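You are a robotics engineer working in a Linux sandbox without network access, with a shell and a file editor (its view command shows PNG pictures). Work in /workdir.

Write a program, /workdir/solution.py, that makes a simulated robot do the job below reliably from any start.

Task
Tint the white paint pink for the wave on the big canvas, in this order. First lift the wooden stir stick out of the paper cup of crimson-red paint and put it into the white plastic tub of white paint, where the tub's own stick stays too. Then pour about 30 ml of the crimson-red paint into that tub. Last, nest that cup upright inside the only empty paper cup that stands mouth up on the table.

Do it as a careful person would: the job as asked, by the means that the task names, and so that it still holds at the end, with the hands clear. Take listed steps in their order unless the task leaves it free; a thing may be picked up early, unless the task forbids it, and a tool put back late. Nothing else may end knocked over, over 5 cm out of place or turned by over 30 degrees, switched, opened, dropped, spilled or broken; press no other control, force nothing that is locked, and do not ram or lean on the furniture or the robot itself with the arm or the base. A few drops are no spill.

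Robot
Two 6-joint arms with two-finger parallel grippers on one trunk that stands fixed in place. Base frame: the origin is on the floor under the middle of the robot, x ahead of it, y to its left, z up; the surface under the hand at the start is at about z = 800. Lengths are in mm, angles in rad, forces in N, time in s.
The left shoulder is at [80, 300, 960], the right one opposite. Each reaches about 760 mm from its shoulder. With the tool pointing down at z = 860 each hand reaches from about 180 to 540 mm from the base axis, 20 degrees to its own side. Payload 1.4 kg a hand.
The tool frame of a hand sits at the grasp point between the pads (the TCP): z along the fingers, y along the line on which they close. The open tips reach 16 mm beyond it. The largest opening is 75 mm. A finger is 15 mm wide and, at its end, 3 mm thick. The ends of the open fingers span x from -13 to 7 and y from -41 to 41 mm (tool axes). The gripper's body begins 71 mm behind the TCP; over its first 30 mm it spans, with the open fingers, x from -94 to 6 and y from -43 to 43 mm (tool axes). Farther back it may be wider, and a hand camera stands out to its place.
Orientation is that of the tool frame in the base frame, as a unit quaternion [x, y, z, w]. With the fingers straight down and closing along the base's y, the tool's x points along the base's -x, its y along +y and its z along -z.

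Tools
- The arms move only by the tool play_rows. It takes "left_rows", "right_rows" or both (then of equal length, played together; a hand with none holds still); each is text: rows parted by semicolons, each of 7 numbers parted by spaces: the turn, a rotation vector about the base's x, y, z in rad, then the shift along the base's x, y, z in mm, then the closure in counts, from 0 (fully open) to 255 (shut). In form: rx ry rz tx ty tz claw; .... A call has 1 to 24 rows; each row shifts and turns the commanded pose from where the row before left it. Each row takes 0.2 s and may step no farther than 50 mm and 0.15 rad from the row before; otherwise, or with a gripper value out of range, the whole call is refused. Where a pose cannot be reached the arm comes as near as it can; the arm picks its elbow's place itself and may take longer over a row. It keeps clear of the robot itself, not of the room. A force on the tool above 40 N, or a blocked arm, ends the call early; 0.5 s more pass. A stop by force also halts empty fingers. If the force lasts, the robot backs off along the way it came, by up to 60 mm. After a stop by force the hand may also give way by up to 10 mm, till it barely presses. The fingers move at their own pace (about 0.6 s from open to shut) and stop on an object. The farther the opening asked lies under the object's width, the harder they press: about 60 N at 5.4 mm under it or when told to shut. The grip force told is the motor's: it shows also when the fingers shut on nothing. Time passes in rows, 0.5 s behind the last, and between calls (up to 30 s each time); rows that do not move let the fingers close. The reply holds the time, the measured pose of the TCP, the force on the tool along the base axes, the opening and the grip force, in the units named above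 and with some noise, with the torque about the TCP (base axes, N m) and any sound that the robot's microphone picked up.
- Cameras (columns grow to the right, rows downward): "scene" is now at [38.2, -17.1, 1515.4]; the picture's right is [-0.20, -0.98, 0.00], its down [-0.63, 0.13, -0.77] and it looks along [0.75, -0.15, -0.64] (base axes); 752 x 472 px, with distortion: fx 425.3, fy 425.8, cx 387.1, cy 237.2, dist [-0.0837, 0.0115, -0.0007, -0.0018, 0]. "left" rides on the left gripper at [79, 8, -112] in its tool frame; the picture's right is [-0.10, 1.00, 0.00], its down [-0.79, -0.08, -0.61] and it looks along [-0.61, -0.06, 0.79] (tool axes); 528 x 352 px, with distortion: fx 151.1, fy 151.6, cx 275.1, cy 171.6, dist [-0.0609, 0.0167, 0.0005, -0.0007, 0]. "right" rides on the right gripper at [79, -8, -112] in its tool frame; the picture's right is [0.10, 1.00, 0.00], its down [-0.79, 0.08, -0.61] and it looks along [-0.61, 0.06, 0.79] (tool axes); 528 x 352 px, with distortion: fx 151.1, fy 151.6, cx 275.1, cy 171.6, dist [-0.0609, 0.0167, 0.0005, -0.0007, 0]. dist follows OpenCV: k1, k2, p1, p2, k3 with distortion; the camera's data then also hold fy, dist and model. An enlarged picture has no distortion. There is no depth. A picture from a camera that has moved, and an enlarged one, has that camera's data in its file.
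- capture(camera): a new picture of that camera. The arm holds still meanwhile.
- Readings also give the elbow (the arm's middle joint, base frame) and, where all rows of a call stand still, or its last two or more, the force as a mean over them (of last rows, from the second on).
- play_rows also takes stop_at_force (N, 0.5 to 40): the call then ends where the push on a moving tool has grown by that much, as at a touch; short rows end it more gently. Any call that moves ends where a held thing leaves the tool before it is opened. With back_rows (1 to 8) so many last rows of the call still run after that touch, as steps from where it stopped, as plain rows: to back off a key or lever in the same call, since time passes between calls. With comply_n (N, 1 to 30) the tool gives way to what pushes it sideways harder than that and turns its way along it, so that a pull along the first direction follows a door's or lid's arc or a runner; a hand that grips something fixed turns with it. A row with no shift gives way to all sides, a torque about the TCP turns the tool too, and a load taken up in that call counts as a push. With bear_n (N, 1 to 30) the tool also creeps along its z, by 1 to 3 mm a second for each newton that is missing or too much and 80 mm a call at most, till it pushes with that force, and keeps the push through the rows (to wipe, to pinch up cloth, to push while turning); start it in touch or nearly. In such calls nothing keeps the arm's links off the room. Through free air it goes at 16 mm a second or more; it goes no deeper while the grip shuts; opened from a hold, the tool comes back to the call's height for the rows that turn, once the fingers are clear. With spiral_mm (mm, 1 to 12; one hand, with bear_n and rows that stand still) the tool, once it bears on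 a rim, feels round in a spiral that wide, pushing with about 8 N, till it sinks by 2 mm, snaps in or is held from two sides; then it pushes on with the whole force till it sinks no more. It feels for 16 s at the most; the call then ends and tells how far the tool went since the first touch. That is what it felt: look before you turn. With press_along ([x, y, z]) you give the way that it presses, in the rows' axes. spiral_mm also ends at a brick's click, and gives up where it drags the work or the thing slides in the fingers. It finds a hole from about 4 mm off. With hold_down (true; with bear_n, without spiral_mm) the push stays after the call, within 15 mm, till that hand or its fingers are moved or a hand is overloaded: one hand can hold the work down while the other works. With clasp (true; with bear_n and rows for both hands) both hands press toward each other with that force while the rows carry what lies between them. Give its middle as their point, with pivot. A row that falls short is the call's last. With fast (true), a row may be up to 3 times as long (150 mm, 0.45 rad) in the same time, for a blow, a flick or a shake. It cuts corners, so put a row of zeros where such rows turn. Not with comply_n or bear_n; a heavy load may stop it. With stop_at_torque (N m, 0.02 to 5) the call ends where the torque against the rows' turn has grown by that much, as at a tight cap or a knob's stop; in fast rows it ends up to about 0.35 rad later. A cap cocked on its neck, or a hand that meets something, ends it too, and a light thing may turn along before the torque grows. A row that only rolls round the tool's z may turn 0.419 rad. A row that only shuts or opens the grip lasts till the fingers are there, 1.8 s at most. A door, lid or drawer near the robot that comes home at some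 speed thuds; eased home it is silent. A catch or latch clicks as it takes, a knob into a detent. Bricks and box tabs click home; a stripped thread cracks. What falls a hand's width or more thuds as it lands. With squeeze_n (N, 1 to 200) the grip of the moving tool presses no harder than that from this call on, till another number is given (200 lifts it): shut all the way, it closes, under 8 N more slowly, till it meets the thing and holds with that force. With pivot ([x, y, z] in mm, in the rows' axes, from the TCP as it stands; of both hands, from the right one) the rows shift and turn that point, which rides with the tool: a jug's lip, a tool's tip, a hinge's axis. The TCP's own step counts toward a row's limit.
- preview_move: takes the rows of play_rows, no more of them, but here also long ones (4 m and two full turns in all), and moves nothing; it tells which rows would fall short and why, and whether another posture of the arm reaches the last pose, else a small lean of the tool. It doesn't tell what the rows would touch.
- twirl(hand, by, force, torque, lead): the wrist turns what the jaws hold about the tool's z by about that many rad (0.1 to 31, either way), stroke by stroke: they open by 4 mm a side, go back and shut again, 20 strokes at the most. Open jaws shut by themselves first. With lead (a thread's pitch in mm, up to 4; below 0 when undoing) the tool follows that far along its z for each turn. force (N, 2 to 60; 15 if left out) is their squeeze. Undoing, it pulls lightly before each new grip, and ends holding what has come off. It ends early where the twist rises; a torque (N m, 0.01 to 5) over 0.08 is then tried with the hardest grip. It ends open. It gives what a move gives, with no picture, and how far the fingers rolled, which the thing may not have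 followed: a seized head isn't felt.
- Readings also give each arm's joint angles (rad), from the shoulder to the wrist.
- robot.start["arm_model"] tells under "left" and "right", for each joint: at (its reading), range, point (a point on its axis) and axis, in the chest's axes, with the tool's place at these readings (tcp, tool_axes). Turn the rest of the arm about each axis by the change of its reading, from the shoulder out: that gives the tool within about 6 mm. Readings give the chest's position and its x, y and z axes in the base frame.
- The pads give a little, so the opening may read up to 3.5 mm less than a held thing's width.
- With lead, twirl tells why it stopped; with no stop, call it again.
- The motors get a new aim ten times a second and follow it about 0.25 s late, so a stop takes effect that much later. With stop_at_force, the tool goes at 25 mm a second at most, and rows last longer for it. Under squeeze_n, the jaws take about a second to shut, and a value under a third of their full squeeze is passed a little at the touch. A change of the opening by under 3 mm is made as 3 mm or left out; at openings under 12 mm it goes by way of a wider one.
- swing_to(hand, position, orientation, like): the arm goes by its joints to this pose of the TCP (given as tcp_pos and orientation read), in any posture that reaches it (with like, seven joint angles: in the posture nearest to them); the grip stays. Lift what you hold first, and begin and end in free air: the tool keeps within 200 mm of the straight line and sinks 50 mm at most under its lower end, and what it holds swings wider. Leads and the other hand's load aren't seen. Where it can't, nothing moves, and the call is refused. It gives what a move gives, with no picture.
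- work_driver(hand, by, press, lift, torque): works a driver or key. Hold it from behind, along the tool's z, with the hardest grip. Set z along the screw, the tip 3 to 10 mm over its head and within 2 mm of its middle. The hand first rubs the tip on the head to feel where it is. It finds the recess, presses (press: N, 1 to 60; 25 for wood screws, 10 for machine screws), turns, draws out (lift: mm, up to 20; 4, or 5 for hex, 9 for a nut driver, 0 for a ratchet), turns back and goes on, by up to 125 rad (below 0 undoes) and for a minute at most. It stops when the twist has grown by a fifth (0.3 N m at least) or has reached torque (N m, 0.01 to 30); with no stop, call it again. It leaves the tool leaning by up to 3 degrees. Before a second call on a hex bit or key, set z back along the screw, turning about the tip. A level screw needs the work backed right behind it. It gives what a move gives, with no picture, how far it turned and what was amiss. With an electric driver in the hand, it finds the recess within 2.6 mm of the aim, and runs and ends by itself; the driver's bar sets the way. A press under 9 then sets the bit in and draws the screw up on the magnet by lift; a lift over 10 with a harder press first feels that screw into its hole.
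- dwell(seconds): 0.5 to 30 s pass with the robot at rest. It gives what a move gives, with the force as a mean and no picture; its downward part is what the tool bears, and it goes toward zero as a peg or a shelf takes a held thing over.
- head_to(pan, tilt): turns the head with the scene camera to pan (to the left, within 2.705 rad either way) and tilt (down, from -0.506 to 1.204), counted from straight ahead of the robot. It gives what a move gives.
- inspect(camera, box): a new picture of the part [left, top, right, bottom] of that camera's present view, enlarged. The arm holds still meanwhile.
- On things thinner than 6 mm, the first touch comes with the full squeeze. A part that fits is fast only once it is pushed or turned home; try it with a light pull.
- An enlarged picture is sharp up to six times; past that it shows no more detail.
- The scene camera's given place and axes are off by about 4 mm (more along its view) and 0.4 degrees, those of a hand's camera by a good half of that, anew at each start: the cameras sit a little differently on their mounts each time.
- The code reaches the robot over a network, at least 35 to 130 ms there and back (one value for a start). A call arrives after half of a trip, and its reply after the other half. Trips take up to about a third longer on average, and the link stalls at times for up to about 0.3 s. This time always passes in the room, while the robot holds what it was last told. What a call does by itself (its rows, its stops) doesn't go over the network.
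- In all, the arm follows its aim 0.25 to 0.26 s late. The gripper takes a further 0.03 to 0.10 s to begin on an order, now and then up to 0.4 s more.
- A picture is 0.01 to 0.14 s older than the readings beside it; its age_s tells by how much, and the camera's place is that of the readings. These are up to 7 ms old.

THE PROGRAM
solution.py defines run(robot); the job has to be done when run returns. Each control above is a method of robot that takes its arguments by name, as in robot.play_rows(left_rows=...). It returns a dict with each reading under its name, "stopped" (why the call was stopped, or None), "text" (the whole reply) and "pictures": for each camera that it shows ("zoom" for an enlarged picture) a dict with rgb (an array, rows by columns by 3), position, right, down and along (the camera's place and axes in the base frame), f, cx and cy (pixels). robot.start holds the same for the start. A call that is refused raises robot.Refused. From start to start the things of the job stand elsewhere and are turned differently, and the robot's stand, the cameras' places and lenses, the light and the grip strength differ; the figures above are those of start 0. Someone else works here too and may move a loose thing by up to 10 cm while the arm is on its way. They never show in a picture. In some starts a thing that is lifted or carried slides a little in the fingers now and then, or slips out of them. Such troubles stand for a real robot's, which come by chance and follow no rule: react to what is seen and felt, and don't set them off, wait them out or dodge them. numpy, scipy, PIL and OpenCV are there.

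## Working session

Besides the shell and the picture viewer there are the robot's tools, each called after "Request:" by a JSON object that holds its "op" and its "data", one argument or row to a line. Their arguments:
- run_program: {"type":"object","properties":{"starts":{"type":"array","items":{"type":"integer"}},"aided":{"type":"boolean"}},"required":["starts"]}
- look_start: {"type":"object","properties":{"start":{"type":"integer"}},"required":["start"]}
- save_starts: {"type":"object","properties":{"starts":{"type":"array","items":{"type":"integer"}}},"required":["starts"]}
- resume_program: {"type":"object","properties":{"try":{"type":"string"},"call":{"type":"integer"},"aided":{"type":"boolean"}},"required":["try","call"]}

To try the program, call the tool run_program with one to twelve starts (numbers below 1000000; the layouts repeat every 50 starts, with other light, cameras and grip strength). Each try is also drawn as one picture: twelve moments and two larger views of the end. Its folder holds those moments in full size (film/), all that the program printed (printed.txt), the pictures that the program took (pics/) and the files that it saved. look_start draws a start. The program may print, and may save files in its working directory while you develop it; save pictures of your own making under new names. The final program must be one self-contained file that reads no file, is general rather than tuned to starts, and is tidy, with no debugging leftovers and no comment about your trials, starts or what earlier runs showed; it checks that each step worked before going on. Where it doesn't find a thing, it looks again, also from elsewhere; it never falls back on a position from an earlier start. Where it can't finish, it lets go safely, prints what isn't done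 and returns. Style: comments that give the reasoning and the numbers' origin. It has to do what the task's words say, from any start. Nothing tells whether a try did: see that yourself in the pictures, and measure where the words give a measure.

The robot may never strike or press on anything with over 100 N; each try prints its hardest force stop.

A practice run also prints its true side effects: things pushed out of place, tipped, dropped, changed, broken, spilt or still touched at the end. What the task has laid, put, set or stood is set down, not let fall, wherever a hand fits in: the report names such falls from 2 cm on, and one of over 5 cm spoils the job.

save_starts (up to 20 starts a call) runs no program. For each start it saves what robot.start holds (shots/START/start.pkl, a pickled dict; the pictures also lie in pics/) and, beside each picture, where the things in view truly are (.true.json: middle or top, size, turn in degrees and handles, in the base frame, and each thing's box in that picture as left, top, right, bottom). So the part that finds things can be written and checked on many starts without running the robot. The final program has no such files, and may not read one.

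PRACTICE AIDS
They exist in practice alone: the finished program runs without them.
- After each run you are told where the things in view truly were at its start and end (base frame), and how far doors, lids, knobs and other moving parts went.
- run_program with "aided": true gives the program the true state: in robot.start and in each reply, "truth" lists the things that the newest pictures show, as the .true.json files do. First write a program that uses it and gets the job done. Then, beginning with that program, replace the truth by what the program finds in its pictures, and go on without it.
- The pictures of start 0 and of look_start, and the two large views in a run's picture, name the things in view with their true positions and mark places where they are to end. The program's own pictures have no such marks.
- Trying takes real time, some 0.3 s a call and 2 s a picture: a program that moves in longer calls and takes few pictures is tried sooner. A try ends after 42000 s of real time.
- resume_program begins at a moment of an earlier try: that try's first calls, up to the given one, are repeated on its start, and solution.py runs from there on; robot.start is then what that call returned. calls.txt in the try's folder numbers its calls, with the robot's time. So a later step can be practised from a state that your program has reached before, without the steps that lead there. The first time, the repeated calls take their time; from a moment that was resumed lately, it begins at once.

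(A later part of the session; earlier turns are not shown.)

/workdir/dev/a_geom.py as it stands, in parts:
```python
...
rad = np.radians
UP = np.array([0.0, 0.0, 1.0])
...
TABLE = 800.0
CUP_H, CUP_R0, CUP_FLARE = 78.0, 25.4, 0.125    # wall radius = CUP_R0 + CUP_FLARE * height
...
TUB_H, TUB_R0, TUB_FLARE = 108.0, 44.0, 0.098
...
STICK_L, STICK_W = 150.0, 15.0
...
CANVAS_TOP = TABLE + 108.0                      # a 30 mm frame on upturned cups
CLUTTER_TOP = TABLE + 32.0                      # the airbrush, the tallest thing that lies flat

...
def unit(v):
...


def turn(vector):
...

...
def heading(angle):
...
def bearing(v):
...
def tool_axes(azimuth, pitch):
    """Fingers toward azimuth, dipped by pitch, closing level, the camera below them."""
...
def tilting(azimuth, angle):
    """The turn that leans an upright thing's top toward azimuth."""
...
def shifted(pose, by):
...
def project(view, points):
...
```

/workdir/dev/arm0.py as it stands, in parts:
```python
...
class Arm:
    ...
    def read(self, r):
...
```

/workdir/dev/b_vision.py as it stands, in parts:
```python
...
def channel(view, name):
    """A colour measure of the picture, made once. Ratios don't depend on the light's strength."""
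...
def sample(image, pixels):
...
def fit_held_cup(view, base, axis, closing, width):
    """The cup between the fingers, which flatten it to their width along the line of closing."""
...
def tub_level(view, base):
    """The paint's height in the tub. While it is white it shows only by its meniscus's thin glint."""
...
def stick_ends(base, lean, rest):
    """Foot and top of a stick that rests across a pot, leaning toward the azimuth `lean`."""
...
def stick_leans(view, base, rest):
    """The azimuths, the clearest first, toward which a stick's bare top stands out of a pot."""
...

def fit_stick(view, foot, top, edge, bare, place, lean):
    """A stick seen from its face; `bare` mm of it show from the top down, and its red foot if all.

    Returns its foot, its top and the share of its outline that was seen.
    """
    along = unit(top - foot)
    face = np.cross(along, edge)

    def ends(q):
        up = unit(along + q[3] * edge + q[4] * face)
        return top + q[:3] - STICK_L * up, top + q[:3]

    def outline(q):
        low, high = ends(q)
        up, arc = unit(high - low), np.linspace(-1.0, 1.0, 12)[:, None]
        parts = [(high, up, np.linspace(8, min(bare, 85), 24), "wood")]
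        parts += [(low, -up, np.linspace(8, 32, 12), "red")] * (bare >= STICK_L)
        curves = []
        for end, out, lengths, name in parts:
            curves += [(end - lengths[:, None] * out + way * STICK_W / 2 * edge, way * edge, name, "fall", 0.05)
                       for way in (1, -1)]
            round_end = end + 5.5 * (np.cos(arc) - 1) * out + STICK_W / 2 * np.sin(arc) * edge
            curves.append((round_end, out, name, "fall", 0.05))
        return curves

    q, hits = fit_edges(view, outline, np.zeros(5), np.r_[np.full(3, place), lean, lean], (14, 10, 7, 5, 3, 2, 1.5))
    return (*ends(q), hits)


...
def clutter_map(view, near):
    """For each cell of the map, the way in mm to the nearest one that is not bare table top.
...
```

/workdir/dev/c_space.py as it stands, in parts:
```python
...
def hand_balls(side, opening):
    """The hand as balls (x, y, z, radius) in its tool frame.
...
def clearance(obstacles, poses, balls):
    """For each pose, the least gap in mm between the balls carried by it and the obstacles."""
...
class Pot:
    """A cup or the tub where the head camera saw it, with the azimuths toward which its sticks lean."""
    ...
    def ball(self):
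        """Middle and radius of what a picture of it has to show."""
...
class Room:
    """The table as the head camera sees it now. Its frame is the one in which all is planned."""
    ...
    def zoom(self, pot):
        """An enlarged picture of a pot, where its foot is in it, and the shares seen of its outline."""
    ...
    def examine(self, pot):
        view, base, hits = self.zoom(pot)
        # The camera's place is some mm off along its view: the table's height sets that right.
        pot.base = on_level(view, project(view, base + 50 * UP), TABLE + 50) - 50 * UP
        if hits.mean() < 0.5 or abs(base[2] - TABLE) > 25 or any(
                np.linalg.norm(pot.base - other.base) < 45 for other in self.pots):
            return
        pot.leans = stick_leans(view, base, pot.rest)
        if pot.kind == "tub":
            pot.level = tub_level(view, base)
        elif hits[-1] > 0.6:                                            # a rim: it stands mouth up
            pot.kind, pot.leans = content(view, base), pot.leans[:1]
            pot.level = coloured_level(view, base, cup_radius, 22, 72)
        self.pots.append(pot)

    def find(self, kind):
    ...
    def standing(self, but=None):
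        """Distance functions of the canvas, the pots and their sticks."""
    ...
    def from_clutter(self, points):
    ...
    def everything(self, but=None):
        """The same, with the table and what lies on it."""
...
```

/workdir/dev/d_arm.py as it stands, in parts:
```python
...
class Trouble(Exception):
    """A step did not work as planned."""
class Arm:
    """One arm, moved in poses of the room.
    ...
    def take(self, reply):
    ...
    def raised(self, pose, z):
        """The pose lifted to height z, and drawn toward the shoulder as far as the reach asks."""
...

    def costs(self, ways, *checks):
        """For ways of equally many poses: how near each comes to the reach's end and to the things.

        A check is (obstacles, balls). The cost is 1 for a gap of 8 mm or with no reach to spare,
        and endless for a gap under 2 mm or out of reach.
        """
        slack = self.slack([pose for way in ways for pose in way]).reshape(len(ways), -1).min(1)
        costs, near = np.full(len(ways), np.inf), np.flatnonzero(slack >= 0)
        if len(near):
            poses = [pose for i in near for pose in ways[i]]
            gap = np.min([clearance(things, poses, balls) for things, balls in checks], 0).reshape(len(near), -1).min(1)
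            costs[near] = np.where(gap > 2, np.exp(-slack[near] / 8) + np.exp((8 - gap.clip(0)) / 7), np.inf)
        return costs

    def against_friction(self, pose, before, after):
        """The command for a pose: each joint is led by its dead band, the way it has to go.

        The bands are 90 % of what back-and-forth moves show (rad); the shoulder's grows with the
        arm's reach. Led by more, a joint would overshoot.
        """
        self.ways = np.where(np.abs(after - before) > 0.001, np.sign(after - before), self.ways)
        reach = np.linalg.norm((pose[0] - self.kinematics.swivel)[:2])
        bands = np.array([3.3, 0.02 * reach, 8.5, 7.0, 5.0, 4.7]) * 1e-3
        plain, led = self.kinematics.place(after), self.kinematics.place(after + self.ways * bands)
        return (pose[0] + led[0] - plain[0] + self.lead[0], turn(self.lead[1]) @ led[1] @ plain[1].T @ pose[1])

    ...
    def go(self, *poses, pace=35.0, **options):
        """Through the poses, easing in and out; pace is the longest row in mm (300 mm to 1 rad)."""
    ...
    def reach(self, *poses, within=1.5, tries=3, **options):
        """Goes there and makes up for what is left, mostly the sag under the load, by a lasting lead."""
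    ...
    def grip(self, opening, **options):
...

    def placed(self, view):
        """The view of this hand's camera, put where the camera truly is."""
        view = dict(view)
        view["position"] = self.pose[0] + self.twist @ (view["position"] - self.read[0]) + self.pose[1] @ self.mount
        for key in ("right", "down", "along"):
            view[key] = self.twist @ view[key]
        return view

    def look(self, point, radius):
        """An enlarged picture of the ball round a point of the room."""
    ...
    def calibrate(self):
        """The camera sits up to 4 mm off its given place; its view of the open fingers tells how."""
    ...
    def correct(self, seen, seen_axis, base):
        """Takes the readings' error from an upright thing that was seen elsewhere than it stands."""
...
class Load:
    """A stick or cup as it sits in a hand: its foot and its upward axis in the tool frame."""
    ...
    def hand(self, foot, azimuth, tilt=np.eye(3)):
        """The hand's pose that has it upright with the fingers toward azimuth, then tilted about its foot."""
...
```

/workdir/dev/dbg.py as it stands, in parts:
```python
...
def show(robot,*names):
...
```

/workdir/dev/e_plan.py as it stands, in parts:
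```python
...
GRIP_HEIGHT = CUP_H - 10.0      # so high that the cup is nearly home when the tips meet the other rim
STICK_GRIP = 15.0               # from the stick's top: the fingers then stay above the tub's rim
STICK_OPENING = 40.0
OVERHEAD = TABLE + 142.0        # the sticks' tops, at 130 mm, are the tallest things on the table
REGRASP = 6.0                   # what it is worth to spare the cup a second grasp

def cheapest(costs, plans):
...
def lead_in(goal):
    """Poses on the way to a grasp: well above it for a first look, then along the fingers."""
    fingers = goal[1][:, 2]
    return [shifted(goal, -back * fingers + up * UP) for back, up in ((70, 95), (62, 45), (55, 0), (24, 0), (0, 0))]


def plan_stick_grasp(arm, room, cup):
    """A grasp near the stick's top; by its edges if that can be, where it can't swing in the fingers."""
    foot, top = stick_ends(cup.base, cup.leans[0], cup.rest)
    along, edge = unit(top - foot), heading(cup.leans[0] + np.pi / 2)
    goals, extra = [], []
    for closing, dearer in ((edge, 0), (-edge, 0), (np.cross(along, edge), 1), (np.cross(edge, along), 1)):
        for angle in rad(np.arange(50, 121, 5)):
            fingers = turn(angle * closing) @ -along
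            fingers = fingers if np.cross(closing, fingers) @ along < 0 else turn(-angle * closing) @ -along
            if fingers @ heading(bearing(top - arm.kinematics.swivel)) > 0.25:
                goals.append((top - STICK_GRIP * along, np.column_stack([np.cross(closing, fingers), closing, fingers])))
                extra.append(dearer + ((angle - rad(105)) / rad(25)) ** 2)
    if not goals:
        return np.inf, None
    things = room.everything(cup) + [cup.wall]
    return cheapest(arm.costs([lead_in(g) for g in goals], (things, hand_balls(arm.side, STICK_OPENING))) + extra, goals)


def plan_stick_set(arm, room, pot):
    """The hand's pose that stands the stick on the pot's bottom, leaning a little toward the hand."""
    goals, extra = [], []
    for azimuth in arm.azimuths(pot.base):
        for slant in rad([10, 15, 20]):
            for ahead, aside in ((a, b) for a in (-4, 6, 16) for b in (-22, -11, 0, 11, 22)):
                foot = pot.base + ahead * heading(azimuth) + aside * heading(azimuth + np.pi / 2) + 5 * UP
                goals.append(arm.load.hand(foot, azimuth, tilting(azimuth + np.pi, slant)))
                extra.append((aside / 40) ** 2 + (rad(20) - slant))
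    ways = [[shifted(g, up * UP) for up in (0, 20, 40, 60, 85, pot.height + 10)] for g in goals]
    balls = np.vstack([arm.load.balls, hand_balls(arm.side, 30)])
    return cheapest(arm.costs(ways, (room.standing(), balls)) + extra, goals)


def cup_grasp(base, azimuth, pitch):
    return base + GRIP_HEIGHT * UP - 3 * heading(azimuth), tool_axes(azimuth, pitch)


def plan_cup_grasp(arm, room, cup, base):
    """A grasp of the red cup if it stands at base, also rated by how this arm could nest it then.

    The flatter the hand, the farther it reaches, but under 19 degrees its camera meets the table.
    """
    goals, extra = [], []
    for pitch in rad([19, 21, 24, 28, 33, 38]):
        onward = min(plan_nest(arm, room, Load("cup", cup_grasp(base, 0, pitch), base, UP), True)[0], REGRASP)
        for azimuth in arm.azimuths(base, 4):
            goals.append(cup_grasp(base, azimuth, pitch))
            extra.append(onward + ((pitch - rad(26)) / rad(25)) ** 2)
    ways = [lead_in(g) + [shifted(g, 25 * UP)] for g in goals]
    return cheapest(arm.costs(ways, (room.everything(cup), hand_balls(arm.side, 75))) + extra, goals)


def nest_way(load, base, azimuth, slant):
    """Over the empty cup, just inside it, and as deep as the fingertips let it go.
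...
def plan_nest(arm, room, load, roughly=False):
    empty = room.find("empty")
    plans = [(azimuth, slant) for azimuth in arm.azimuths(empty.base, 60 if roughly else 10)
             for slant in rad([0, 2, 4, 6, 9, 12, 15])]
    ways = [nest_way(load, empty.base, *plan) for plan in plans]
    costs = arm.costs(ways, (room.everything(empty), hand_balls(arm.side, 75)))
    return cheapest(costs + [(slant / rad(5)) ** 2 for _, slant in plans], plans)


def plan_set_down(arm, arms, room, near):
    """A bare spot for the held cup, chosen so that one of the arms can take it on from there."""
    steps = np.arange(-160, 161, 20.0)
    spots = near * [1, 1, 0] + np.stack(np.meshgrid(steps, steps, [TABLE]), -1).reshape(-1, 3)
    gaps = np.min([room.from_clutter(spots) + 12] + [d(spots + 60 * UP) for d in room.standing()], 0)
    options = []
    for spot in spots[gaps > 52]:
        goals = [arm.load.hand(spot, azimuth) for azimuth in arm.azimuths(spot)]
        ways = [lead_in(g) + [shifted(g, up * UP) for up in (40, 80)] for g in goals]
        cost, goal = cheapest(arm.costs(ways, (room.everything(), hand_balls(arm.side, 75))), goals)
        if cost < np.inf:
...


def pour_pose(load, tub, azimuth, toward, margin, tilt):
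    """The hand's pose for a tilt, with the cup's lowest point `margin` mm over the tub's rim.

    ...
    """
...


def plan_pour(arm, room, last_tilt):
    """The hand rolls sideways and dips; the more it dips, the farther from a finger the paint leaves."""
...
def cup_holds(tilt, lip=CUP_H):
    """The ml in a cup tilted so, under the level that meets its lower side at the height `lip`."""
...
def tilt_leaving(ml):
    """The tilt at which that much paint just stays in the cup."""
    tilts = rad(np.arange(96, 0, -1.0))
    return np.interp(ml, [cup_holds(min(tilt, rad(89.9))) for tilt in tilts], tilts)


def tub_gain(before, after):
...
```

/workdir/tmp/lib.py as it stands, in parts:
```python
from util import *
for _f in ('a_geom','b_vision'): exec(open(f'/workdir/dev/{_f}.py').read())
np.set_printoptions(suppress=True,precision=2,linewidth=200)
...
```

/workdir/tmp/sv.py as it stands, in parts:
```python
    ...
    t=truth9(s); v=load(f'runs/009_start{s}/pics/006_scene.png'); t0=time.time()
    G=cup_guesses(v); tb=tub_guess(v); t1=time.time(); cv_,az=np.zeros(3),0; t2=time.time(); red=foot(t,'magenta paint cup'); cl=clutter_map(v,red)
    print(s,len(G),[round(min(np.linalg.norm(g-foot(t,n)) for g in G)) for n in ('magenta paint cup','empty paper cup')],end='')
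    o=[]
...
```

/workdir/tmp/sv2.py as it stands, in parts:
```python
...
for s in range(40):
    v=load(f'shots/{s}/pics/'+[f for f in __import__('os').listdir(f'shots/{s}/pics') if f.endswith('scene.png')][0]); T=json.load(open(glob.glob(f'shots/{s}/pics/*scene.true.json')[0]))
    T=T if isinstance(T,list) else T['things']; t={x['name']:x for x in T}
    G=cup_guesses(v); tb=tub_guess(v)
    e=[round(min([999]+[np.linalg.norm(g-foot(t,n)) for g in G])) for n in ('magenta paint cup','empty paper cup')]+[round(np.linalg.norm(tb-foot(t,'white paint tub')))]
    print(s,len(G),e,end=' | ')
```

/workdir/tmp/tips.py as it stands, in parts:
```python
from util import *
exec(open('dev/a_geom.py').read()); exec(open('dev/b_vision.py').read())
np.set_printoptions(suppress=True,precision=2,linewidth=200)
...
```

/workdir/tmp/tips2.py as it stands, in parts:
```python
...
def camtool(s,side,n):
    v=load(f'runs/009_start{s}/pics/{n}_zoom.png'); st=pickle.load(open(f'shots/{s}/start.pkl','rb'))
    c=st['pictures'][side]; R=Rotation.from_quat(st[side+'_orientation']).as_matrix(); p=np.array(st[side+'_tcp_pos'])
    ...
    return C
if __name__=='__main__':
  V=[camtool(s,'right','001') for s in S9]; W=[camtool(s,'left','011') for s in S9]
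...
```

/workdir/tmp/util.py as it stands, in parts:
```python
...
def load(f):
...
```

```bash
cd /workdir; python3 - <<'E'
s=open('dev/e_plan.py').read()
a=s.index('def plan_stick_grasp'); b=s.index('def plan_stick_set')
s=s[:a]+'''def plan_stick_grasp(arm, room, cup):
    """A grasp of the stick's edges near its top. A stick met askew turns flat as the fingers shut."""
    foot, top = stick_ends(cup.base, cup.leans[0], cup.rest)
    along, edge = unit(top - foot), heading(cup.leans[0] + np.pi / 2)
    goals, extra = [], []
    for askew in rad(np.arange(-180, 180, 15)):
        closing = turn(askew * along) @ edge
        for angle in rad(np.arange(20, 101, 5)):
            fingers = turn(-angle * closing) @ -along
            if abs(np.sin(askew)) < 0.75 and fingers @ heading(bearing(top - arm.kinematics.swivel)) > 0.3:
                goals.append((top - STICK_GRIP * along, np.column_stack([np.cross(closing, fingers), closing, fingers])))
                extra.append(6 * np.sin(askew) ** 2 + ((angle - rad(32)) / rad(20)) ** 2)
    things = room.everything(cup) + [cup.wall]
    return cheapest(arm.costs([lead_in(g) for g in goals], things, hand_balls(arm.side, STICK_OPENING)) + extra, goals)


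'''+s[b:]
import re
s=s.replace("(room.standing(), balls))","room.standing(), balls)").replace("(room.everything(cup), hand_balls(arm.side, 75)))","room.everything(cup), hand_balls(arm.side, 75))")
s=s.replace("(room.everything(empty), hand_balls(arm.side, 75)))","room.everything(empty), hand_balls(arm.side, 75))").replace("(room.everything(), hand_balls(arm.side, 75)))","room.everything(), hand_balls(arm.side, 75))")
s=s.replace("""rad(np.arange(96, 0, -1.0))
    return np.interp(ml, [cup_holds(min(tilt, rad(89.9))) for tilt in tilts], tilts)""","""rad(np.arange(88, 0, -1.0))
    return np.interp(ml, [cup_holds(tilt) for tilt in tilts], tilts)""")
open('dev/e_plan.py','w').write(s)
s=open('dev/d_arm.py').read()
a=s.index('    def costs'); b=s.index('    def against_friction')
s=s[:a]+'''    def overhead(self, pose):
        """The pose raised till the hand and what it holds pass over everything on the table."""
        balls = np.vstack([hand_balls(self.side, 75)] + ([self.load.balls] if self.load else []))
        return self.raised(pose, OVERHEAD - (balls[:, :3] @ pose[1][2] - balls[:, 3]).min())

    def costs(self, ways, obstacles, balls):
        """For ways of equally many poses: how near each comes to the reach's end and to obstacles.

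        The cost is 1 for a gap of 8 mm or with no reach to spare, and endless for a gap under
        2 mm or out of reach.
        """
        costs = np.full(len(ways), np.inf)
        slack = self.slack([pose for way in ways for pose in way]).reshape(len(ways), -1).min(1) if ways else costs
        near = np.flatnonzero(slack >= 0)
        if len(near):
            gap = clearance(obstacles, [pose for i in near for pose in ways[i]], balls).reshape(len(near), -1).min(1)
            costs[near] = np.where(gap > 2, np.exp(-slack[near] / 8) + np.exp((8 - gap.clip(0)) / 7), np.inf)
        return costs

'''+s[b:]
s=s.replace('''    def placed(self''','''    def travel(self, goal, **options):
        """Up, across and down to goal, each as a move of its own so that no corner is cut."""
        pace = 22.0 if self.load else 40.0
        for pose in (self.overhead(self.pose), self.overhead(goal)):
            if np.linalg.norm(pose[0] - self.pose[0]) > 4 and np.linalg.norm(pose[0] - goal[0]) > 4:
                self.go(pose, pace=pace)
        self.reach(goal, pace=pace, **options)

    def shut(self, force):
        """Closes with that force; a gentle grip closes slowly, so this waits till the fingers stand."""
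        for _ in range(6):
            before = self.width
            self.grip(0, squeeze_n=force)
            if abs(self.width - before) < 0.4:
                break

    def release(self, opening):
        self.load, self.lead = None, (np.zeros(3), np.zeros(3))
        self.grip(opening)

    def placed(self''')
open('dev/d_arm.py','w').write(s)
s=open('dev/a_geom.py').read()
s=s.replace("CLUTTER_TOP =","OVERHEAD = TABLE + 142.0                        # the sticks' tops, at 130, are the tallest things\nCLUTTER_TOP =")
open('dev/a_geom.py','w').write(s)
s=open('dev/e_plan.py').read()
s=s.replace("OVERHEAD = TABLE + 142.0        # the sticks' tops, at 130 mm, are the tallest things on the table\n","")
open('dev/e_plan.py','w').write(s)
E
cat > dev/f_job.py <<'E'


# ---------------------------------------------------------------- the job

WANTED_ML = 30.0


class Job:
    """The three steps. Each can be begun anew after a Trouble, whatever the hands hold by then."""

    def __init__(self, robot):
        self.robot = robot
        self.arms = [Arm(robot, "left"), Arm(robot, "right")]
        self.room, self.head = None, None
        self.tub_sticks = self.white = self.paint = None
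        self.poured, self.tilt_error = 0.0, 0.0

    @property
    def holder(self):
        return next((arm for arm in self.arms if arm.load), None)

    def park(self, arm):
        """Out to the arm's own side, where it hides nothing from the head camera."""
        way = 1 if arm.side == "left" else -1
        place, azimuth = np.array([380.0, 400 * way, TABLE + 240]), rad(10 * way)
        if arm.load:
            arm.travel((place + 30 * UP, arm.load.hand(place, azimuth)[1]), tries=1)
        elif np.linalg.norm(arm.read[0] - place) > 50:
            arm.travel((place, tool_axes(azimuth, rad(45))), tries=1)

    def survey(self, *kinds):
        """Finds those things, with the head turned other ways if one of them does not show."""
        for arm in self.arms:
            self.park(arm)
        for head in (self.head or (0.0, 0.8), (0.3, 0.7), (-0.3, 0.95), (0.0, 0.6)):
            if head != self.head:
                self.robot.head_to(pan=head[0], tilt=head[1])
                self.head = head
            self.room = Room(self.robot, self.room and self.room.canvas)
            if all(self.room.find(kind) for kind in kinds):
                return
        raise Trouble("not found: " + ", ".join(kind for kind in kinds if not self.room.find(kind)))

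    def sight(self, arm, pot, within):
        """Sets the arm's readings right by its own camera's view of a pot."""
        middle, radius = pot.ball()
        base, axis, hits = pot.fit(arm.look(middle, 0.85 * radius + within), pot.base, search=within)
        if hits.mean() < 0.55 or axis @ UP < 0.98:
            raise Trouble("the %s pot is not where it was" % pot.kind)
        arm.correct(base, axis, pot.base)

    def arrive(self, arm, pose, pot):
        """Goes to a first view of a pot. If someone has moved it, its neighbours are not where planned."""
        arm.travel(pose, tries=1)
        _, base, hits = self.room.zoom(pot)
        if hits.mean() > 0.7 and np.linalg.norm(base - pot.seen) > 8:
            raise Trouble("the %s pot was moved" % pot.kind)
        self.sight(arm, pot, 45)

    def choose(self, plan):
        """The arm that does best by plan(arm), and its plan."""
        (cost, choice), arm = min(((plan(arm), arm) for arm in self.arms), key=lambda option: option[0][0])
        if cost == np.inf:
            raise Trouble("no arm has a clear way")
        return arm, choice

    def check_load(self, arm):
        """Measures anew how the thing sits in the fingers; it may have slid, or be gone."""
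        foot, axis = arm.load.place(arm.pose)
        closing, kind = arm.pose[1][:, 1], arm.load.kind
        if kind == "cup":
            foot, axis, hits = fit_held_cup(arm.look(foot + 40 * axis, 62), foot, axis, closing, arm.width)
        else:
            view, top = arm.look(foot + 70 * axis, 100), foot + STICK_L * axis
            swings = [turn(rad(angle) * closing) @ axis for angle in (0, -10, 10, -20, 20, -30, 30)]
            foot, top, hits = max((fit_stick(view, top - STICK_L * up, top, closing, STICK_L, 8.0, 0.1)
                                   for up in swings), key=lambda fit: fit[2].mean())
            axis = unit(top - foot)
        if hits.mean() < 0.4:
            raise Trouble("the %s does not show in the fingers" % kind)
        arm.load = Load(kind, arm.pose, foot, axis)

    def withdraw(self, arm):
        """An empty hand draws its fingers back from whatever stands between them."""
        if arm.pose[0][2] < OVERHEAD:
            arm.go(shifted(arm.pose, -45 * arm.pose[1][:, 2] + 15 * UP), pace=12)

    # ------------------------------------------------------------ the stick

    def take_stick(self):
        cup = self.room.find("red")
        if not cup.leans:
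            raise Trouble("no stick shows in the red cup")
        arm, goal = self.choose(lambda arm: plan_stick_grasp(arm, self.room, cup))
        arm.grip(STICK_OPENING)
        self.arrive(arm, lead_in(goal)[0], cup)
        goal = plan_stick_grasp(arm, self.room, cup)[1] or goal
        foot, top = stick_ends(cup.base, cup.leans[0], cup.rest)
        for stage in (slice(1, 3), slice(3, 4)):
            arm.reach(*lead_in(goal)[stage], within=3, pace=20)
            self.sight(arm, cup, 15)
            foot, top, hits = fit_stick(arm.look(top - 25 * unit(top - foot), 48), foot, top,
                                        heading(cup.leans[0] + np.pi / 2), 55, 3.0, 0.03)
            if hits.mean() < 0.5:
                raise Trouble("the stick does not show")
            goal = top - STICK_GRIP * unit(top - foot), goal[1]
        arm.reach(goal, within=2.5, pace=10)
        arm.shut(8)
        if arm.width < 5:
            raise Trouble("the fingers missed the stick")
        arm.load = Load("stick", arm.pose, foot, unit(top - foot))
        # Half way between straight up and along itself, the foot comes out through the cup's middle.
        arm.go(shifted(arm.pose, 100 * unit(UP + unit(top - foot))), pace=12)

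    def stand_stick(self, arm, pot):
        self.check_load(arm)
        goal = plan_stick_set(arm, self.room, pot)[1]
        if not goal:
            raise Trouble("no clear way into the %s pot" % pot.kind)
        arm.travel(arm.overhead(goal), tries=1)
        self.sight(arm, pot, 30)
        self.check_load(arm)
        goal = plan_stick_set(arm, self.room, pot)[1] or goal
        arm.reach(shifted(goal, (pot.height + 12) * UP), within=3, pace=15)
        arm.reach(shifted(goal, (pot.height - 35) * UP), within=3, pace=12)
        self.sight(arm, pot, 15)
        arm.reach(goal, tries=1, pace=10)
        arm.release(30)
        self.withdraw(arm)

    def move_stick(self):
        self.survey("red", "tub")
        if self.tub_sticks is None:
            self.tub_sticks = self.room.find("tub").wood
        if not self.holder:
            self.take_stick()
        self.stand_stick(self.holder, self.room.find("tub"))
        self.survey("red", "tub")
        if self.room.find("red").leans or self.room.find("tub").wood < 1.25 * self.tub_sticks:
            raise Trouble("the stick is not in the tub")

    # ------------------------------------------------------------ the cup

    def take_cup(self):
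        cup = self.room.find("red")
        arm, goal = self.choose(lambda arm: plan_cup_grasp(arm, self.room, cup, cup.base))
        self.arrive(arm, lead_in(goal)[0], cup)
        goal = plan_cup_grasp(arm, self.room, cup, cup.base)[1]
        if not goal:
            raise Trouble("the cup is out of this arm's reach")
        for stage in (slice(1, 3), slice(3, 4)):
            arm.reach(*lead_in(goal)[stage], within=2.5, pace=20)
            self.sight(arm, cup, 15)
        arm.reach(goal, within=2, tries=2, pace=8)
        arm.shut(3)
        if not 50 < arm.width < 71:
            raise Trouble("the fingers missed the cup")
        arm.load = Load("cup", arm.pose, cup.base, UP)
        self.room.pots.remove(cup)
        self.origin = cup.base
        arm.go(arm.raised(arm.pose, arm.pose[0][2] + 40), pace=8)
        arm.go(arm.overhead(arm.pose), pace=15)
        self.check_load(arm)

    def set_cup_down(self, arm):
        goal = plan_set_down(arm, self.arms, self.room, self.origin)[1]
        if not goal:
            raise Trouble("no bare spot for the cup")
        arm.travel(shifted(goal, 25 * UP), within=2.5)
        # The joints are soft: told to go 4 mm too deep, the hand only rests the cup on the table.
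        arm.go(shifted(goal, -4 * UP), pace=5)
        arm.release(75)
        self.withdraw(arm)

    def fetch_cup(self):
        """Ends with the cup in a hand that can nest it; it is set down and taken anew if need be."""
        for _ in range(3):
            if not self.holder:
                self.take_cup()
            if plan_nest(self.holder, self.room, self.holder.load)[0] <= REGRASP + 1:
                return self.holder
            self.set_cup_down(self.holder)
            self.survey("red", "tub", "empty")
        raise Trouble("the empty cup is out of reach")

    def tip(self, arm, last):
        """Tilts the cup over the tub as far as `last` and back."""
        tub = self.room.find("tub")
        plan = plan_pour(arm, self.room, last)[1]
        if not plan:
            raise Trouble("no clear way to pour")

        def poses(begin, end):
            return [pour_pose(arm.load, tub, *plan, tilt) for tilt in np.linspace(begin, end, 9)[1:]]

        arm.travel(arm.overhead(pour_pose(arm.load, tub, *plan, 0.0)), tries=1)
        self.sight(arm, tub, 30)
        self.check_load(arm)
        plan = plan_pour(arm, self.room, last)[1] or plan
        dry = tilt_leaving(self.paint - self.poured) + self.tilt_error - rad(10)
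        try:
            arm.reach(*poses(0, dry), within=3, pace=20)
            self.sight(arm, tub, 15)
            self.check_load(arm)
            arm.reach(poses(0, dry)[-1], within=3, pace=10)
            arm.go(*poses(dry, last), pace=14)
            arm.take(self.robot.dwell(seconds=5))
            reached = np.arccos(arm.load.place(arm.pose)[1] @ UP)
            arm.go(*poses(last, dry), pace=25)
            arm.take(self.robot.dwell(seconds=1.5))
        finally:
            if arm.load:
                arm.go(*poses(dry, 0), pace=20)
        return reached

    def pour(self):
        for _ in range(4):
            if self.paint is None:
                self.paint, self.white = cup_holds(0, self.room.find("red").level - 1.3), self.room.find("tub").level
            if self.poured > WANTED_ML - 4:
                return
            arm = self.fetch_cup()
            reached = self.tip(arm, tilt_leaving(self.paint - WANTED_ML) + self.tilt_error)
            empty = self.room.find("empty")
            arm.travel(arm.overhead(nest_way(arm.load, empty.base, *plan_nest(arm, self.room, arm.load)[1])[0]), tries=1)
            view, base, hits = self.room.zoom(self.room.find("tub"))
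            self.poured = tub_gain(self.white, tub_level(view, base))
            self.tilt_error = reached - tilt_leaving(self.paint - self.poured)
        raise Trouble("too little paint came out")

    def nest(self):
        arm, empty = self.fetch_cup(), self.room.find("empty")
        plan = plan_nest(arm, self.room, arm.load)[1]
        self.arrive(arm, arm.overhead(nest_way(arm.load, empty.base, *plan)[0]), empty)
        self.check_load(arm)
        plan = plan_nest(arm, self.room, arm.load)[1] or plan
        for stage in (0, 0, 1):
            arm.reach(nest_way(arm.load, empty.base, *plan)[stage], within=2.5, pace=8)
            self.sight(arm, empty, 12)
        arm.reach(nest_way(arm.load, empty.base, *plan)[2], within=2.5, tries=2, pace=6)
        arm.release(75)
        self.withdraw(arm)
        self.survey("red", "tub")


def run(robot):
    job = Job(robot)
    for arm in job.arms:
        arm.go(shifted(arm.pose, 80 * UP))
        job.park(arm)
        arm.calibrate()
    job.move_stick()
    job.pour()
    job.nest()
E
python3 - <<'E'
s=open('/workdir/dev/c_space.py').read()
s=s.replace('''        pot.leans = stick_leans(view, base, pot.rest)
        if pot.kind == "tub":
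            pot.level = tub_level(view, base)''','''        pot.seen, pot.leans = base, stick_leans(view, base, pot.rest)
        if pot.kind == "tub":
            pot.level, pot.wood = tub_level(view, base), wood_area(view, base)''')
open('/workdir/dev/c_space.py','w').write(s)
s=open('/workdir/dev/b_vision.py').read()
s=s.replace('''def fit_stick(''','''def wood_area(view, base):
    """The square mm of bare wood that show over the tub's mouth."""
    steps = np.arange(-80, 81.0)
    grid = np.stack(np.meshgrid(steps, steps, [TUB_H]), -1).reshape(-1, 3)
    wood = sample(channel(view, "wood"), project(view, base + grid[np.hypot(grid[:, 0], grid[:, 1]) < 80]))
    return np.sum(np.nan_to_num(wood) > 0.15)


def fit_stick(''')
open('/workdir/dev/b_vision.py','w').write(s)
E
cat > tmp/plan.py <<'E'
# offline: the planners on the saved layouts, with the things' true places
from util import *
import time,os
for _f in ('a_geom','b_vision','c_space','d_arm','e_plan'): exec(open(f'/workdir/dev/{_f}.py').read())
np.set_printoptions(suppress=True,precision=1,linewidth=200)
class R: pass
D=lambda a:round(float(np.degrees(a)))
def ap(g): return 'az%d p%d'%(D(bearing(g[1][:,2])),D(np.arcsin(-g[1][2,2])))
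ref=load('runs/009_start14/pics/006_scene.png'); cl=clutter_map(ref,np.array([460,-135,800.]))
def mkroom(s):
    T=json.load(open(glob.glob(f'shots/{s}/pics/*scene.true.json')[0])); T=T if isinstance(T,list) else T['things']; t={x['name']:x for x in T}
    f=lambda n:np.array([*t[n]['centre'][:2],800.]); red=f('magenta paint cup')
    room=Room.__new__(Room); room.canvas=(red*[1,1,0]+[140,-378,0],0.); sh=np.round((red[:2]-[643,-73])/3).astype(int)
    room.clutter=np.roll(cl,sh,(0,1)); room.pots=[]
    for k,b,l in (('red',red,[148]),('empty',f('empty paper cup'),[]),('tub',f('white paint tub'),[109]),('other',red+[86,57,0],[186]),('other',red+[212,36,0],[190])):
        p=Pot(k,b); p.leans=list(rad(l)); room.pots.append(p)
    return room
if __name__=='__main__':
 for s in map(int,sys.argv[1:]):
    r=R(); r.start=pickle.load(open(f'shots/{s}/start.pkl','rb')); arms=[Arm(r,'left'),Arm(r,'right')]; room=mkroom(s); cup=room.find('red'); tub=room.find('tub'); t0=time.time()
    best=lambda f:min(((f(a),a) for a in arms),key=lambda o:o[0][0])
    (c,g),a=best(lambda a:plan_stick_grasp(a,room,cup)); o=f'{s} {cup.base[:2]} {room.find("empty").base[:2]} stick {a.side[0]} {c:.1f} {ap(g)}'
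    ft,tp=stick_ends(cup.base,cup.leans[0],cup.rest); a.load=Load('stick',g,ft,unit(tp-ft)); c,g=plan_stick_set(a,room,tub)
    o+=f' set {c:.1f} {ap(g)} {a.load.place(g)[0]-tub.base}'; tub.leans.append(bearing(g[1][:,2])+np.pi); cup.leans=[]; a.load=None
    for k in range(2):
        (c,g),a=best(lambda a:plan_cup_grasp(a,room,cup,cup.base)); o+=f' | cup {a.side[0]} {c:.1f} '+(ap(g) if c<99 else '')
        if c>99: break
        a.load=Load('cup',g,cup.base,UP); room.pots.remove(cup); c,p=plan_nest(a,room,a.load)
        if c<=REGRASP+1: break
        c,g=plan_set_down(a,arms,room,cup.base); b=a.load.place(g)[0]; o+=f' down {c:.1f} {ap(g)} {b-cup.base}'; cup.base=b; room.pots.append(cup); a.load=None
    if a.load:
        o+=f' nest {c:.1f} az{D(p[0])} sl{D(p[1])}'; a.width=63; c,p=plan_pour(a,room,rad(66)); o+=f' pour {c:.1f} '+(f'az{D(p[0])} as{D(p[1]-p[0])} m{p[2]}' if c<99 else '')
    print(o,'%.1fs'%(time.time()-t0))
E
python3 tmp/plan.py 0 1 3 5 8 10 15 20 26 33 37 38
```

```text
0 [ 693. -123.] [768.  27.] stick l 0.1 az-32 p20 set 1.5 az-57 p35 [-15.2 -17.    5. ] | cup r 6.9 az-12 p28 down 4.2 az6 p28 [-20.  60.   0.] | cup l 3.7 az-47 p19 nest 2.6 az-21 sl6 pour 1.2 az-67 as-60 m18 8.5s
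1 [693. -73.] [753. 132.] stick l 0.1 az-32 p25 set 1.3 az-59 p40 [-15.8 -16.5   5. ] | cup r 6.9 az-12 p28 down 1.5 az5 p28 [-20.  60.   0.] | cup l 0.9 az-47 p24 nest 0.7 az-4 sl2 pour 1.1 az-64 as-60 m18 5.3s
3 [ 643. -123.] [759.  79.] stick l 0.1 az-32 p25 set 1.4 az-55 p40 [-14.7 -17.4   5. ] | cup l 4.8 az-20 p24 nest 2.4 az2 sl6 pour 1.1 az-30 as60 m18 0.5s
5 [693. -23.] [683. 118.] stick l 0.1 az-32 p25 set 1.3 az-56 p40 [-14.7 -17.4   5. ] | cup l 1.2 az-11 p28 nest 0.0 az-26 sl0 pour 1.0 az-31 as60 m18 0.7s
8 [593. -73.] [684. 125.] stick l 0.1 az-32 p25 set 1.2 az-71 p45 [-18.9 -12.8   5. ] | cup l 0.7 az-7 p28 nest 0.0 az4 sl0 pour 1.0 az-31 as50 m18 0.9s
10 [693. -73.] [801. 110.] stick l 0.1 az-32 p25 set 1.3 az-59 p40 [-15.8 -16.5   5. ] | cup r 6.9 az-12 p28 down 6.7 az5 p28 [-20.  60.   0.] | cup l 6.1 az-43 p28 down 6.3 az-53 p28 [-20.   0.   0.] 21.4s
15 [ 693. -123.] [779.  58.] stick l 0.1 az-32 p20 set 1.5 az-57 p35 [-15.2 -17.    5. ] | cup r 6.9 az-12 p28 down 6.7 az6 p28 [-20.  60.   0.] | cup r 6.2 az5 p33 down 6.3 az6 p33 [0. 0. 0.] 16.6s
20 [743. -73.] [770. 107.] stick l 0.2 az-32 p20 set 1.6 az-56 p35 [-14.9 -17.3   5. ] | cup l inf  0.2s
26 [643. -73.] [619.  58.] stick l 0.1 az-32 p25 set 1.3 az-67 p40 [-14.2 -23.2   5. ] | cup r 0.7 az-11 p28 nest 0.0 az33 sl0 pour 0.9 az22 as50 m18 0.9s
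33 [743. -73.] [737.  63.] stick l 0.2 az-32 p20 set 1.6 az-56 p35 [-14.9 -17.3   5. ] | cup l inf  0.2s
37 [693. -23.] [805. 137.] stick l 0.1 az-32 p25 set 1.3 az-56 p40 [-14.8 -17.4   5. ] | cup l 7.2 az-11 p28 down 4.8 az-63 p28 [-60.  20.   0.] | cup l 4.4 az-60 p21 nest 3.9 az-12 sl9 pour 1.0 az-41 as60 m18 8.2s
38 [693. -23.] [811. 124.] stick l 0.1 az-32 p25 set 1.3 az-56 p40 [-14.7 -17.4   5. ] | cup l 7.2 az-11 p28 down 5.8 az-63 p28 [-60.  20.   0.] | cup l 5.4 az-60 p19 nest 4.4 az-13 sl9 pour 1.0 az-41 as60 m18 8.0s
```

```bash
cd /workdir; cat > tmp/p2.py <<'E'
from plan import *
s=20; r=R(); r.start=pickle.load(open(f'shots/{s}/start.pkl','rb')); arms=[Arm(r,'left'),Arm(r,'right')]; k=arms[0].kinematics
print(k.swivel,k.shoulder,k.upper,k.fore,k.link,k.wrist,k.limits.round(2).tolist())
room=mkroom(s); cup=room.find('red'); room.find('tub').leans.append(rad(124)); cup.leans=[]
a=arms[1]; names=['canvas']+[n for p in room.pots if p is not cup for n in [p.kind]+[p.kind+'stick']*len(p.leans)]+['table','clutter']
for p in (19,22,26):
  for az in (-20,-15,-10,-5,0,5):
    g=cup_grasp(cup.base,rad(az),rad(p)); w=lead_in(g)+[shifted(g,25*UP)]
    G=np.array([clearance([o],w,hand_balls('right',75)) for o in room.everything(cup)])
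    print(p,az,a.slack(w),G.min(0),names[G.min(1).argmin()])
E
python3 tmp/p2.py
```

```text
[ 60.  299.9 919. ] [ 20.  959.9] 263.9457709454728 252.24902378403763 74.02145000000004 [ -44.     0.  -166.3] [[-1.54, 2.06], [0.03, 3.05], [-1.54, 1.54], [0.03, 3.11], [-2.06, 2.06]]
19 -20 [  6.9  16.3  20.    2.9 -11.2 -13.6] [51.7 38.2 -1.  16.3  8.5  7.6] clutter
19 -15 [22.8 31.6 34.7 15.  -1.  -3.2] [35.4 33.9 -0.3 16.3  8.5 11.6] tub
19 -10 [36.6 44.9 47.4 25.5  7.9  5.7] [20.2 17.2 -3.3 14.1  8.5 15.2] tub
19 -5 [48.3 56.2 58.3 34.4 15.4 13.2] [ 8.1  0.4 -3.   2.1  8.5  5.9] tub
19 0 [57.9 65.5 67.1 41.6 21.5 19.3] [  1.9 -16.5 -13.  -12.3  -2.   -5. ] tub
19 5 [65.3 72.6 74.  47.2 26.1 24. ] [  4.7 -18.9 -12.2 -16.  -11.3 -14.3] tubstick
22 -20 [ -4.1   6.7  11.9  -4.4 -18.  -20.8] [56.3 43.4  6.1 15.5 16.   6.2] tub
22 -15 [ 11.6  21.9  26.4   7.6  -7.8 -10.6] [41.1 30.1  0.9 21.7 16.  10.1] tub
22 -10 [25.1 35.  38.9 17.9  1.  -1.8] [27.6 13.7 -0.6 15.8 16.  14.1] tub
22 -5 [36.7 46.1 49.6 26.7  8.4  5.7] [17.5 -1.  -0.5  0.9  7.2  4.2] tubstick
22 0 [46.  55.2 58.3 33.8 14.4 11.7] [ 12.6 -17.4 -13.9 -13.7  -4.   -7. ] tub
22 5 [53.3 62.2 65.  39.3 19.  16.3] [ 14.7 -21.6 -11.2 -14.3 -13.7 -16.7] tubstick
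26 -20 [-19.5  -6.9  -0.1 -15.2 -27.9 -31.3] [64.  42.3 11.4 20.9 14.1  4.4] otherstick
26 -15 [ -4.2   7.9  14.1  -3.5 -17.9 -21.3] [50.4 27.8  8.5 24.9 18.6  8.1] otherstick
26 -10 [  8.9  20.6  26.3   6.7  -9.3 -12.6] [38.8 10.1  7.8 14.4 17.7 12.1] tub
26 -5 [20.  31.4 36.7 15.2 -2.1 -5.4] [30.9 -7.3  1.4 -0.6  5.2  2.2] tubstick
26 0 [29.1 40.1 45.1 22.1  3.8  0.5] [ 27.2 -19.6 -15.4 -15.4  -6.3  -9.3] tubstick
26 5 [36.  46.9 51.6 27.4  8.2  5. ] [ 28.7 -13.3  -9.7 -12.3 -16.4 -19.4] tub
```

```bash
cd /workdir; python3 - <<'E'
s=open('dev/e_plan.py').read()
s=s.replace("((70, 95), (62, 45), (55, 0), (24, 0), (0, 0))","((65, 95), (48, 38), (40, 0), (18, 0), (0, 0))")
a=s.index('def cup_grasp'); b=s.index('def pour_pose')
s=s[:a]+'''def cup_grasp(base, azimuth, pitch, short):
    return base + GRIP_HEIGHT * UP - short * heading(azimuth), tool_axes(azimuth, pitch)


def grasp_styles(arm, room):
    """Pitches and depths of a grasp of the cup, each rated also by how this arm could nest it then.

    The flatter the hand and the nearer the cup to its tips, the farther it reaches; but under
    19 degrees its camera meets the table, and the tips have to pass the cup's middle.
    """
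    styles = []
    for pitch in rad([19, 21, 24, 28, 33]):
        for short in (3, 8):
            load = Load("cup", cup_grasp(0 * UP, 0, pitch, short), 0 * UP, UP)
            onward = min(plan_nest(arm, room, load)[0], REGRASP) if room.find("empty") else 0
            styles.append((pitch, short, onward + ((pitch - rad(26)) / rad(25)) ** 2 + short / 12))
    return styles


def plan_cup_grasp(arm, room, base, styles):
    options = [(cup_grasp(base, azimuth, pitch, short), extra)
               for pitch, short, extra in styles for azimuth in arm.azimuths(base, 3)]
    goals, extra = zip(*options)
    ways = [lead_in(g) + [shifted(g, 15 * UP)] for g in goals]
    return cheapest(arm.costs(ways, room.everything(room.find("red")), hand_balls(arm.side, 75)) + extra, goals)


def nest_pose(load, base, azimuth, slant, height):
    """The hand's pose that has the cup's foot so high in or over the empty cup.

    A slant, foot first, flattens the hand for a longer reach; the part that is inside stays central.
    """
    ahead = max(CUP_H - height, 0) / 2 * np.tan(slant)
    return load.hand(base + height * UP + ahead * heading(azimuth), azimuth, tilting(azimuth + np.pi, slant))


def nest_way(arm, load, base, azimuth):
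    """Over the empty cup, just inside it, and as deep as the fingertips let it go; and the last slant."""
    way, slants = [], rad(np.arange(0, 21, 1.0))
    for stage in (CUP_H + 14, CUP_H - 16, None):
        poses = []
        for slant in slants:
            place, axes = nest_pose(load, -CUP_H * UP, azimuth, slant, CUP_H)
            on_rim = CUP_H + 3.5 - (place + axes @ [6, 0, 16])[2]
            wedged = (CUP_H * np.tan(slant) + 1.3) / (2 * CUP_FLARE + np.tan(slant))
            poses.append(nest_pose(load, base, azimuth, slant, stage or max(on_rim, wedged, 11)))
        slack = arm.slack(poses)
        least = np.argmax(slack >= min(4, slack.max()))
        way.append(poses[least])
    return way, slants[least]


def plan_nest(arm, room, load):
    empty = room.find("empty")
    azimuths = arm.azimuths(empty.base)[6:-6:2]
    ways, slants = zip(*(nest_way(arm, load, empty.base, azimuth) for azimuth in azimuths))
    costs = arm.costs(ways, room.everything(empty), hand_balls(arm.side, 75))
    return cheapest(costs + (np.array(slants) / rad(5)) ** 2, azimuths)


def plan_set_down(arm, arms, room, near):
    """A bare spot for the held cup, chosen so that one of the arms can take it on from there."""
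    steps = np.arange(-160, 161, 20.0)
    spots = near * [1, 1, 0] + np.stack(np.meshgrid(steps, steps, [TABLE]), -1).reshape(-1, 3)
    gaps = np.min([room.from_clutter(spots) + 12] + [d(spots + 60 * UP) for d in room.standing()], 0)
    styles, options = [grasp_styles(other, room) for other in arms], []
    for spot in spots[gaps > 52]:
        goals = [arm.load.hand(spot, azimuth) for azimuth in arm.azimuths(spot)]
        ways = [lead_in(g) + [shifted(g, up * UP) for up in (30, 60)] for g in goals]
        cost, goal = cheapest(arm.costs(ways, room.everything(), hand_balls(arm.side, 75)), goals)
        if cost < 4:
            onward = min(plan_cup_grasp(other, room, spot, own)[0] for other, own in zip(arms, styles))
            options.append((cost + min(onward, 3 * REGRASP) + np.linalg.norm((spot - near)[:2]) / 300, goal))
    return min(options, key=lambda option: option[0], default=(np.inf, None))


'''+s[b:]
open('dev/e_plan.py','w').write(s)
s=open('tmp/plan.py').read()
s=s.replace("plan_cup_grasp(a,room,cup,cup.base)","plan_cup_grasp(a,room,cup.base,grasp_styles(a,room))").replace("az{D(p[0])} sl{D(p[1])}","az{D(p)} sl{D(nest_way(a,a.load,room.find(\"empty\").base,p)[1])}")
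s=s.replace("(ap(g) if c<99 else '')","(ap(g)+' s%d'%round(np.linalg.norm((g[0]-cup.base)[:2])) if c<99 else '')")
s=s.replace("o=f'{s} {cup.base[:2]} {room.find(\"empty\").base[:2]} stick {a.side[0]} {c:.1f} {ap(g)}'","o=f'{s} {cup.base[:2]} {room.find(\"empty\").base[:2]}'").replace("o+=f' set {c:.1f} {ap(g)} {a.load.place(g)[0]-tub.base}'; ","")
open('tmp/plan.py','w').write(s)
E
nproc; echo 0 1 2 3 10 11 14 15 20 29 33 37 38 | xargs -n2 -P4 python3 tmp/plan.py
```

```text
2
10 [693. -73.] [801. 110.] | cup l 5.1 az-13 p19 s8 nest 2.7 az-4 sl7 pour 1.0 az-34 as60 m18 4.9s
11 [693. -73.] [706.  74.] | cup l 1.8 az-13 p19 s3 nest 0.0 az-9 sl0 pour 1.0 az-34 as60 m18 4.8s
2 [ 693. -123.] [715.  88.] | cup r 3.8 az-14 p19 s8 nest 1.8 az21 sl5 pour 0.9 az14 as50 m18 5.1s
3 [ 643. -123.] [759.  79.] | cup l 2.2 az-12 p19 s3 nest 0.7 az2 sl0 pour 1.0 az-60 as-60 m18 5.3s
33 [743. -73.] [737.  63.] | cup r 5.3 az-12 p19 s8 nest 2.7 az28 sl7 pour 0.9 az18 as50 m18 4.5s
37 [693. -23.] [805. 137.] | cup l 3.5 az-12 p19 s3 nest 2.2 az-12 sl6 pour 1.0 az-41 as60 m18 5.7s
38 [693. -23.] [811. 124.] | cup l 5.5 az-12 p19 s8 nest 3.3 az-13 sl8 pour 1.0 az-31 as50 m18 5.3s
0 [ 693. -123.] [768.  27.] | cup r 6.7 az-11 p28 s3 down 3.7 az-6 p28 [-20.  40.   0.] | cup l 3.2 az-44 p19 s8 nest 1.4 az-21 sl3 pour 1.2 az-67 as-60 m18 39.0s
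1 [693. -73.] [753. 132.] | cup l 2.0 az-13 p19 s3 nest 0.2 az6 sl0 pour 1.0 az-34 as60 m18 2.0s
14 [643. -73.] [720.  80.] | cup l 1.1 az-15 p24 s3 nest 0.2 az-18 sl0 pour 1.0 az-37 as60 m18 6.1s
15 [ 693. -123.] [779.  58.] | cup r 6.7 az-11 p28 s3 down 4.0 az-5 p28 [-20.  40.   0.] | cup l 3.5 az-44 p19 s8 nest 1.8 az-9 sl4 pour 1.2 az-67 as-60 m18 36.6s
20 [743. -73.] [770. 107.] | cup r 8.0 az-12 p19 s3 down 2.6 az-12 p19 [-140.   60.    0.] | cup l 1.2 az-39 p24 s3 nest 0.8 az-5 sl2 pour 1.4 az-51 as-70 m18 22.1s
29 [ 693. -123.] [766.  92.] | cup r 6.7 az-11 p28 s3 down 2.4 az6 p28 [-20.  60.   0.] | cup l 1.9 az-46 p24 s8 nest 1.0 az-16 sl0 pour 1.4 az-57 as-70 m18 17.7s
```

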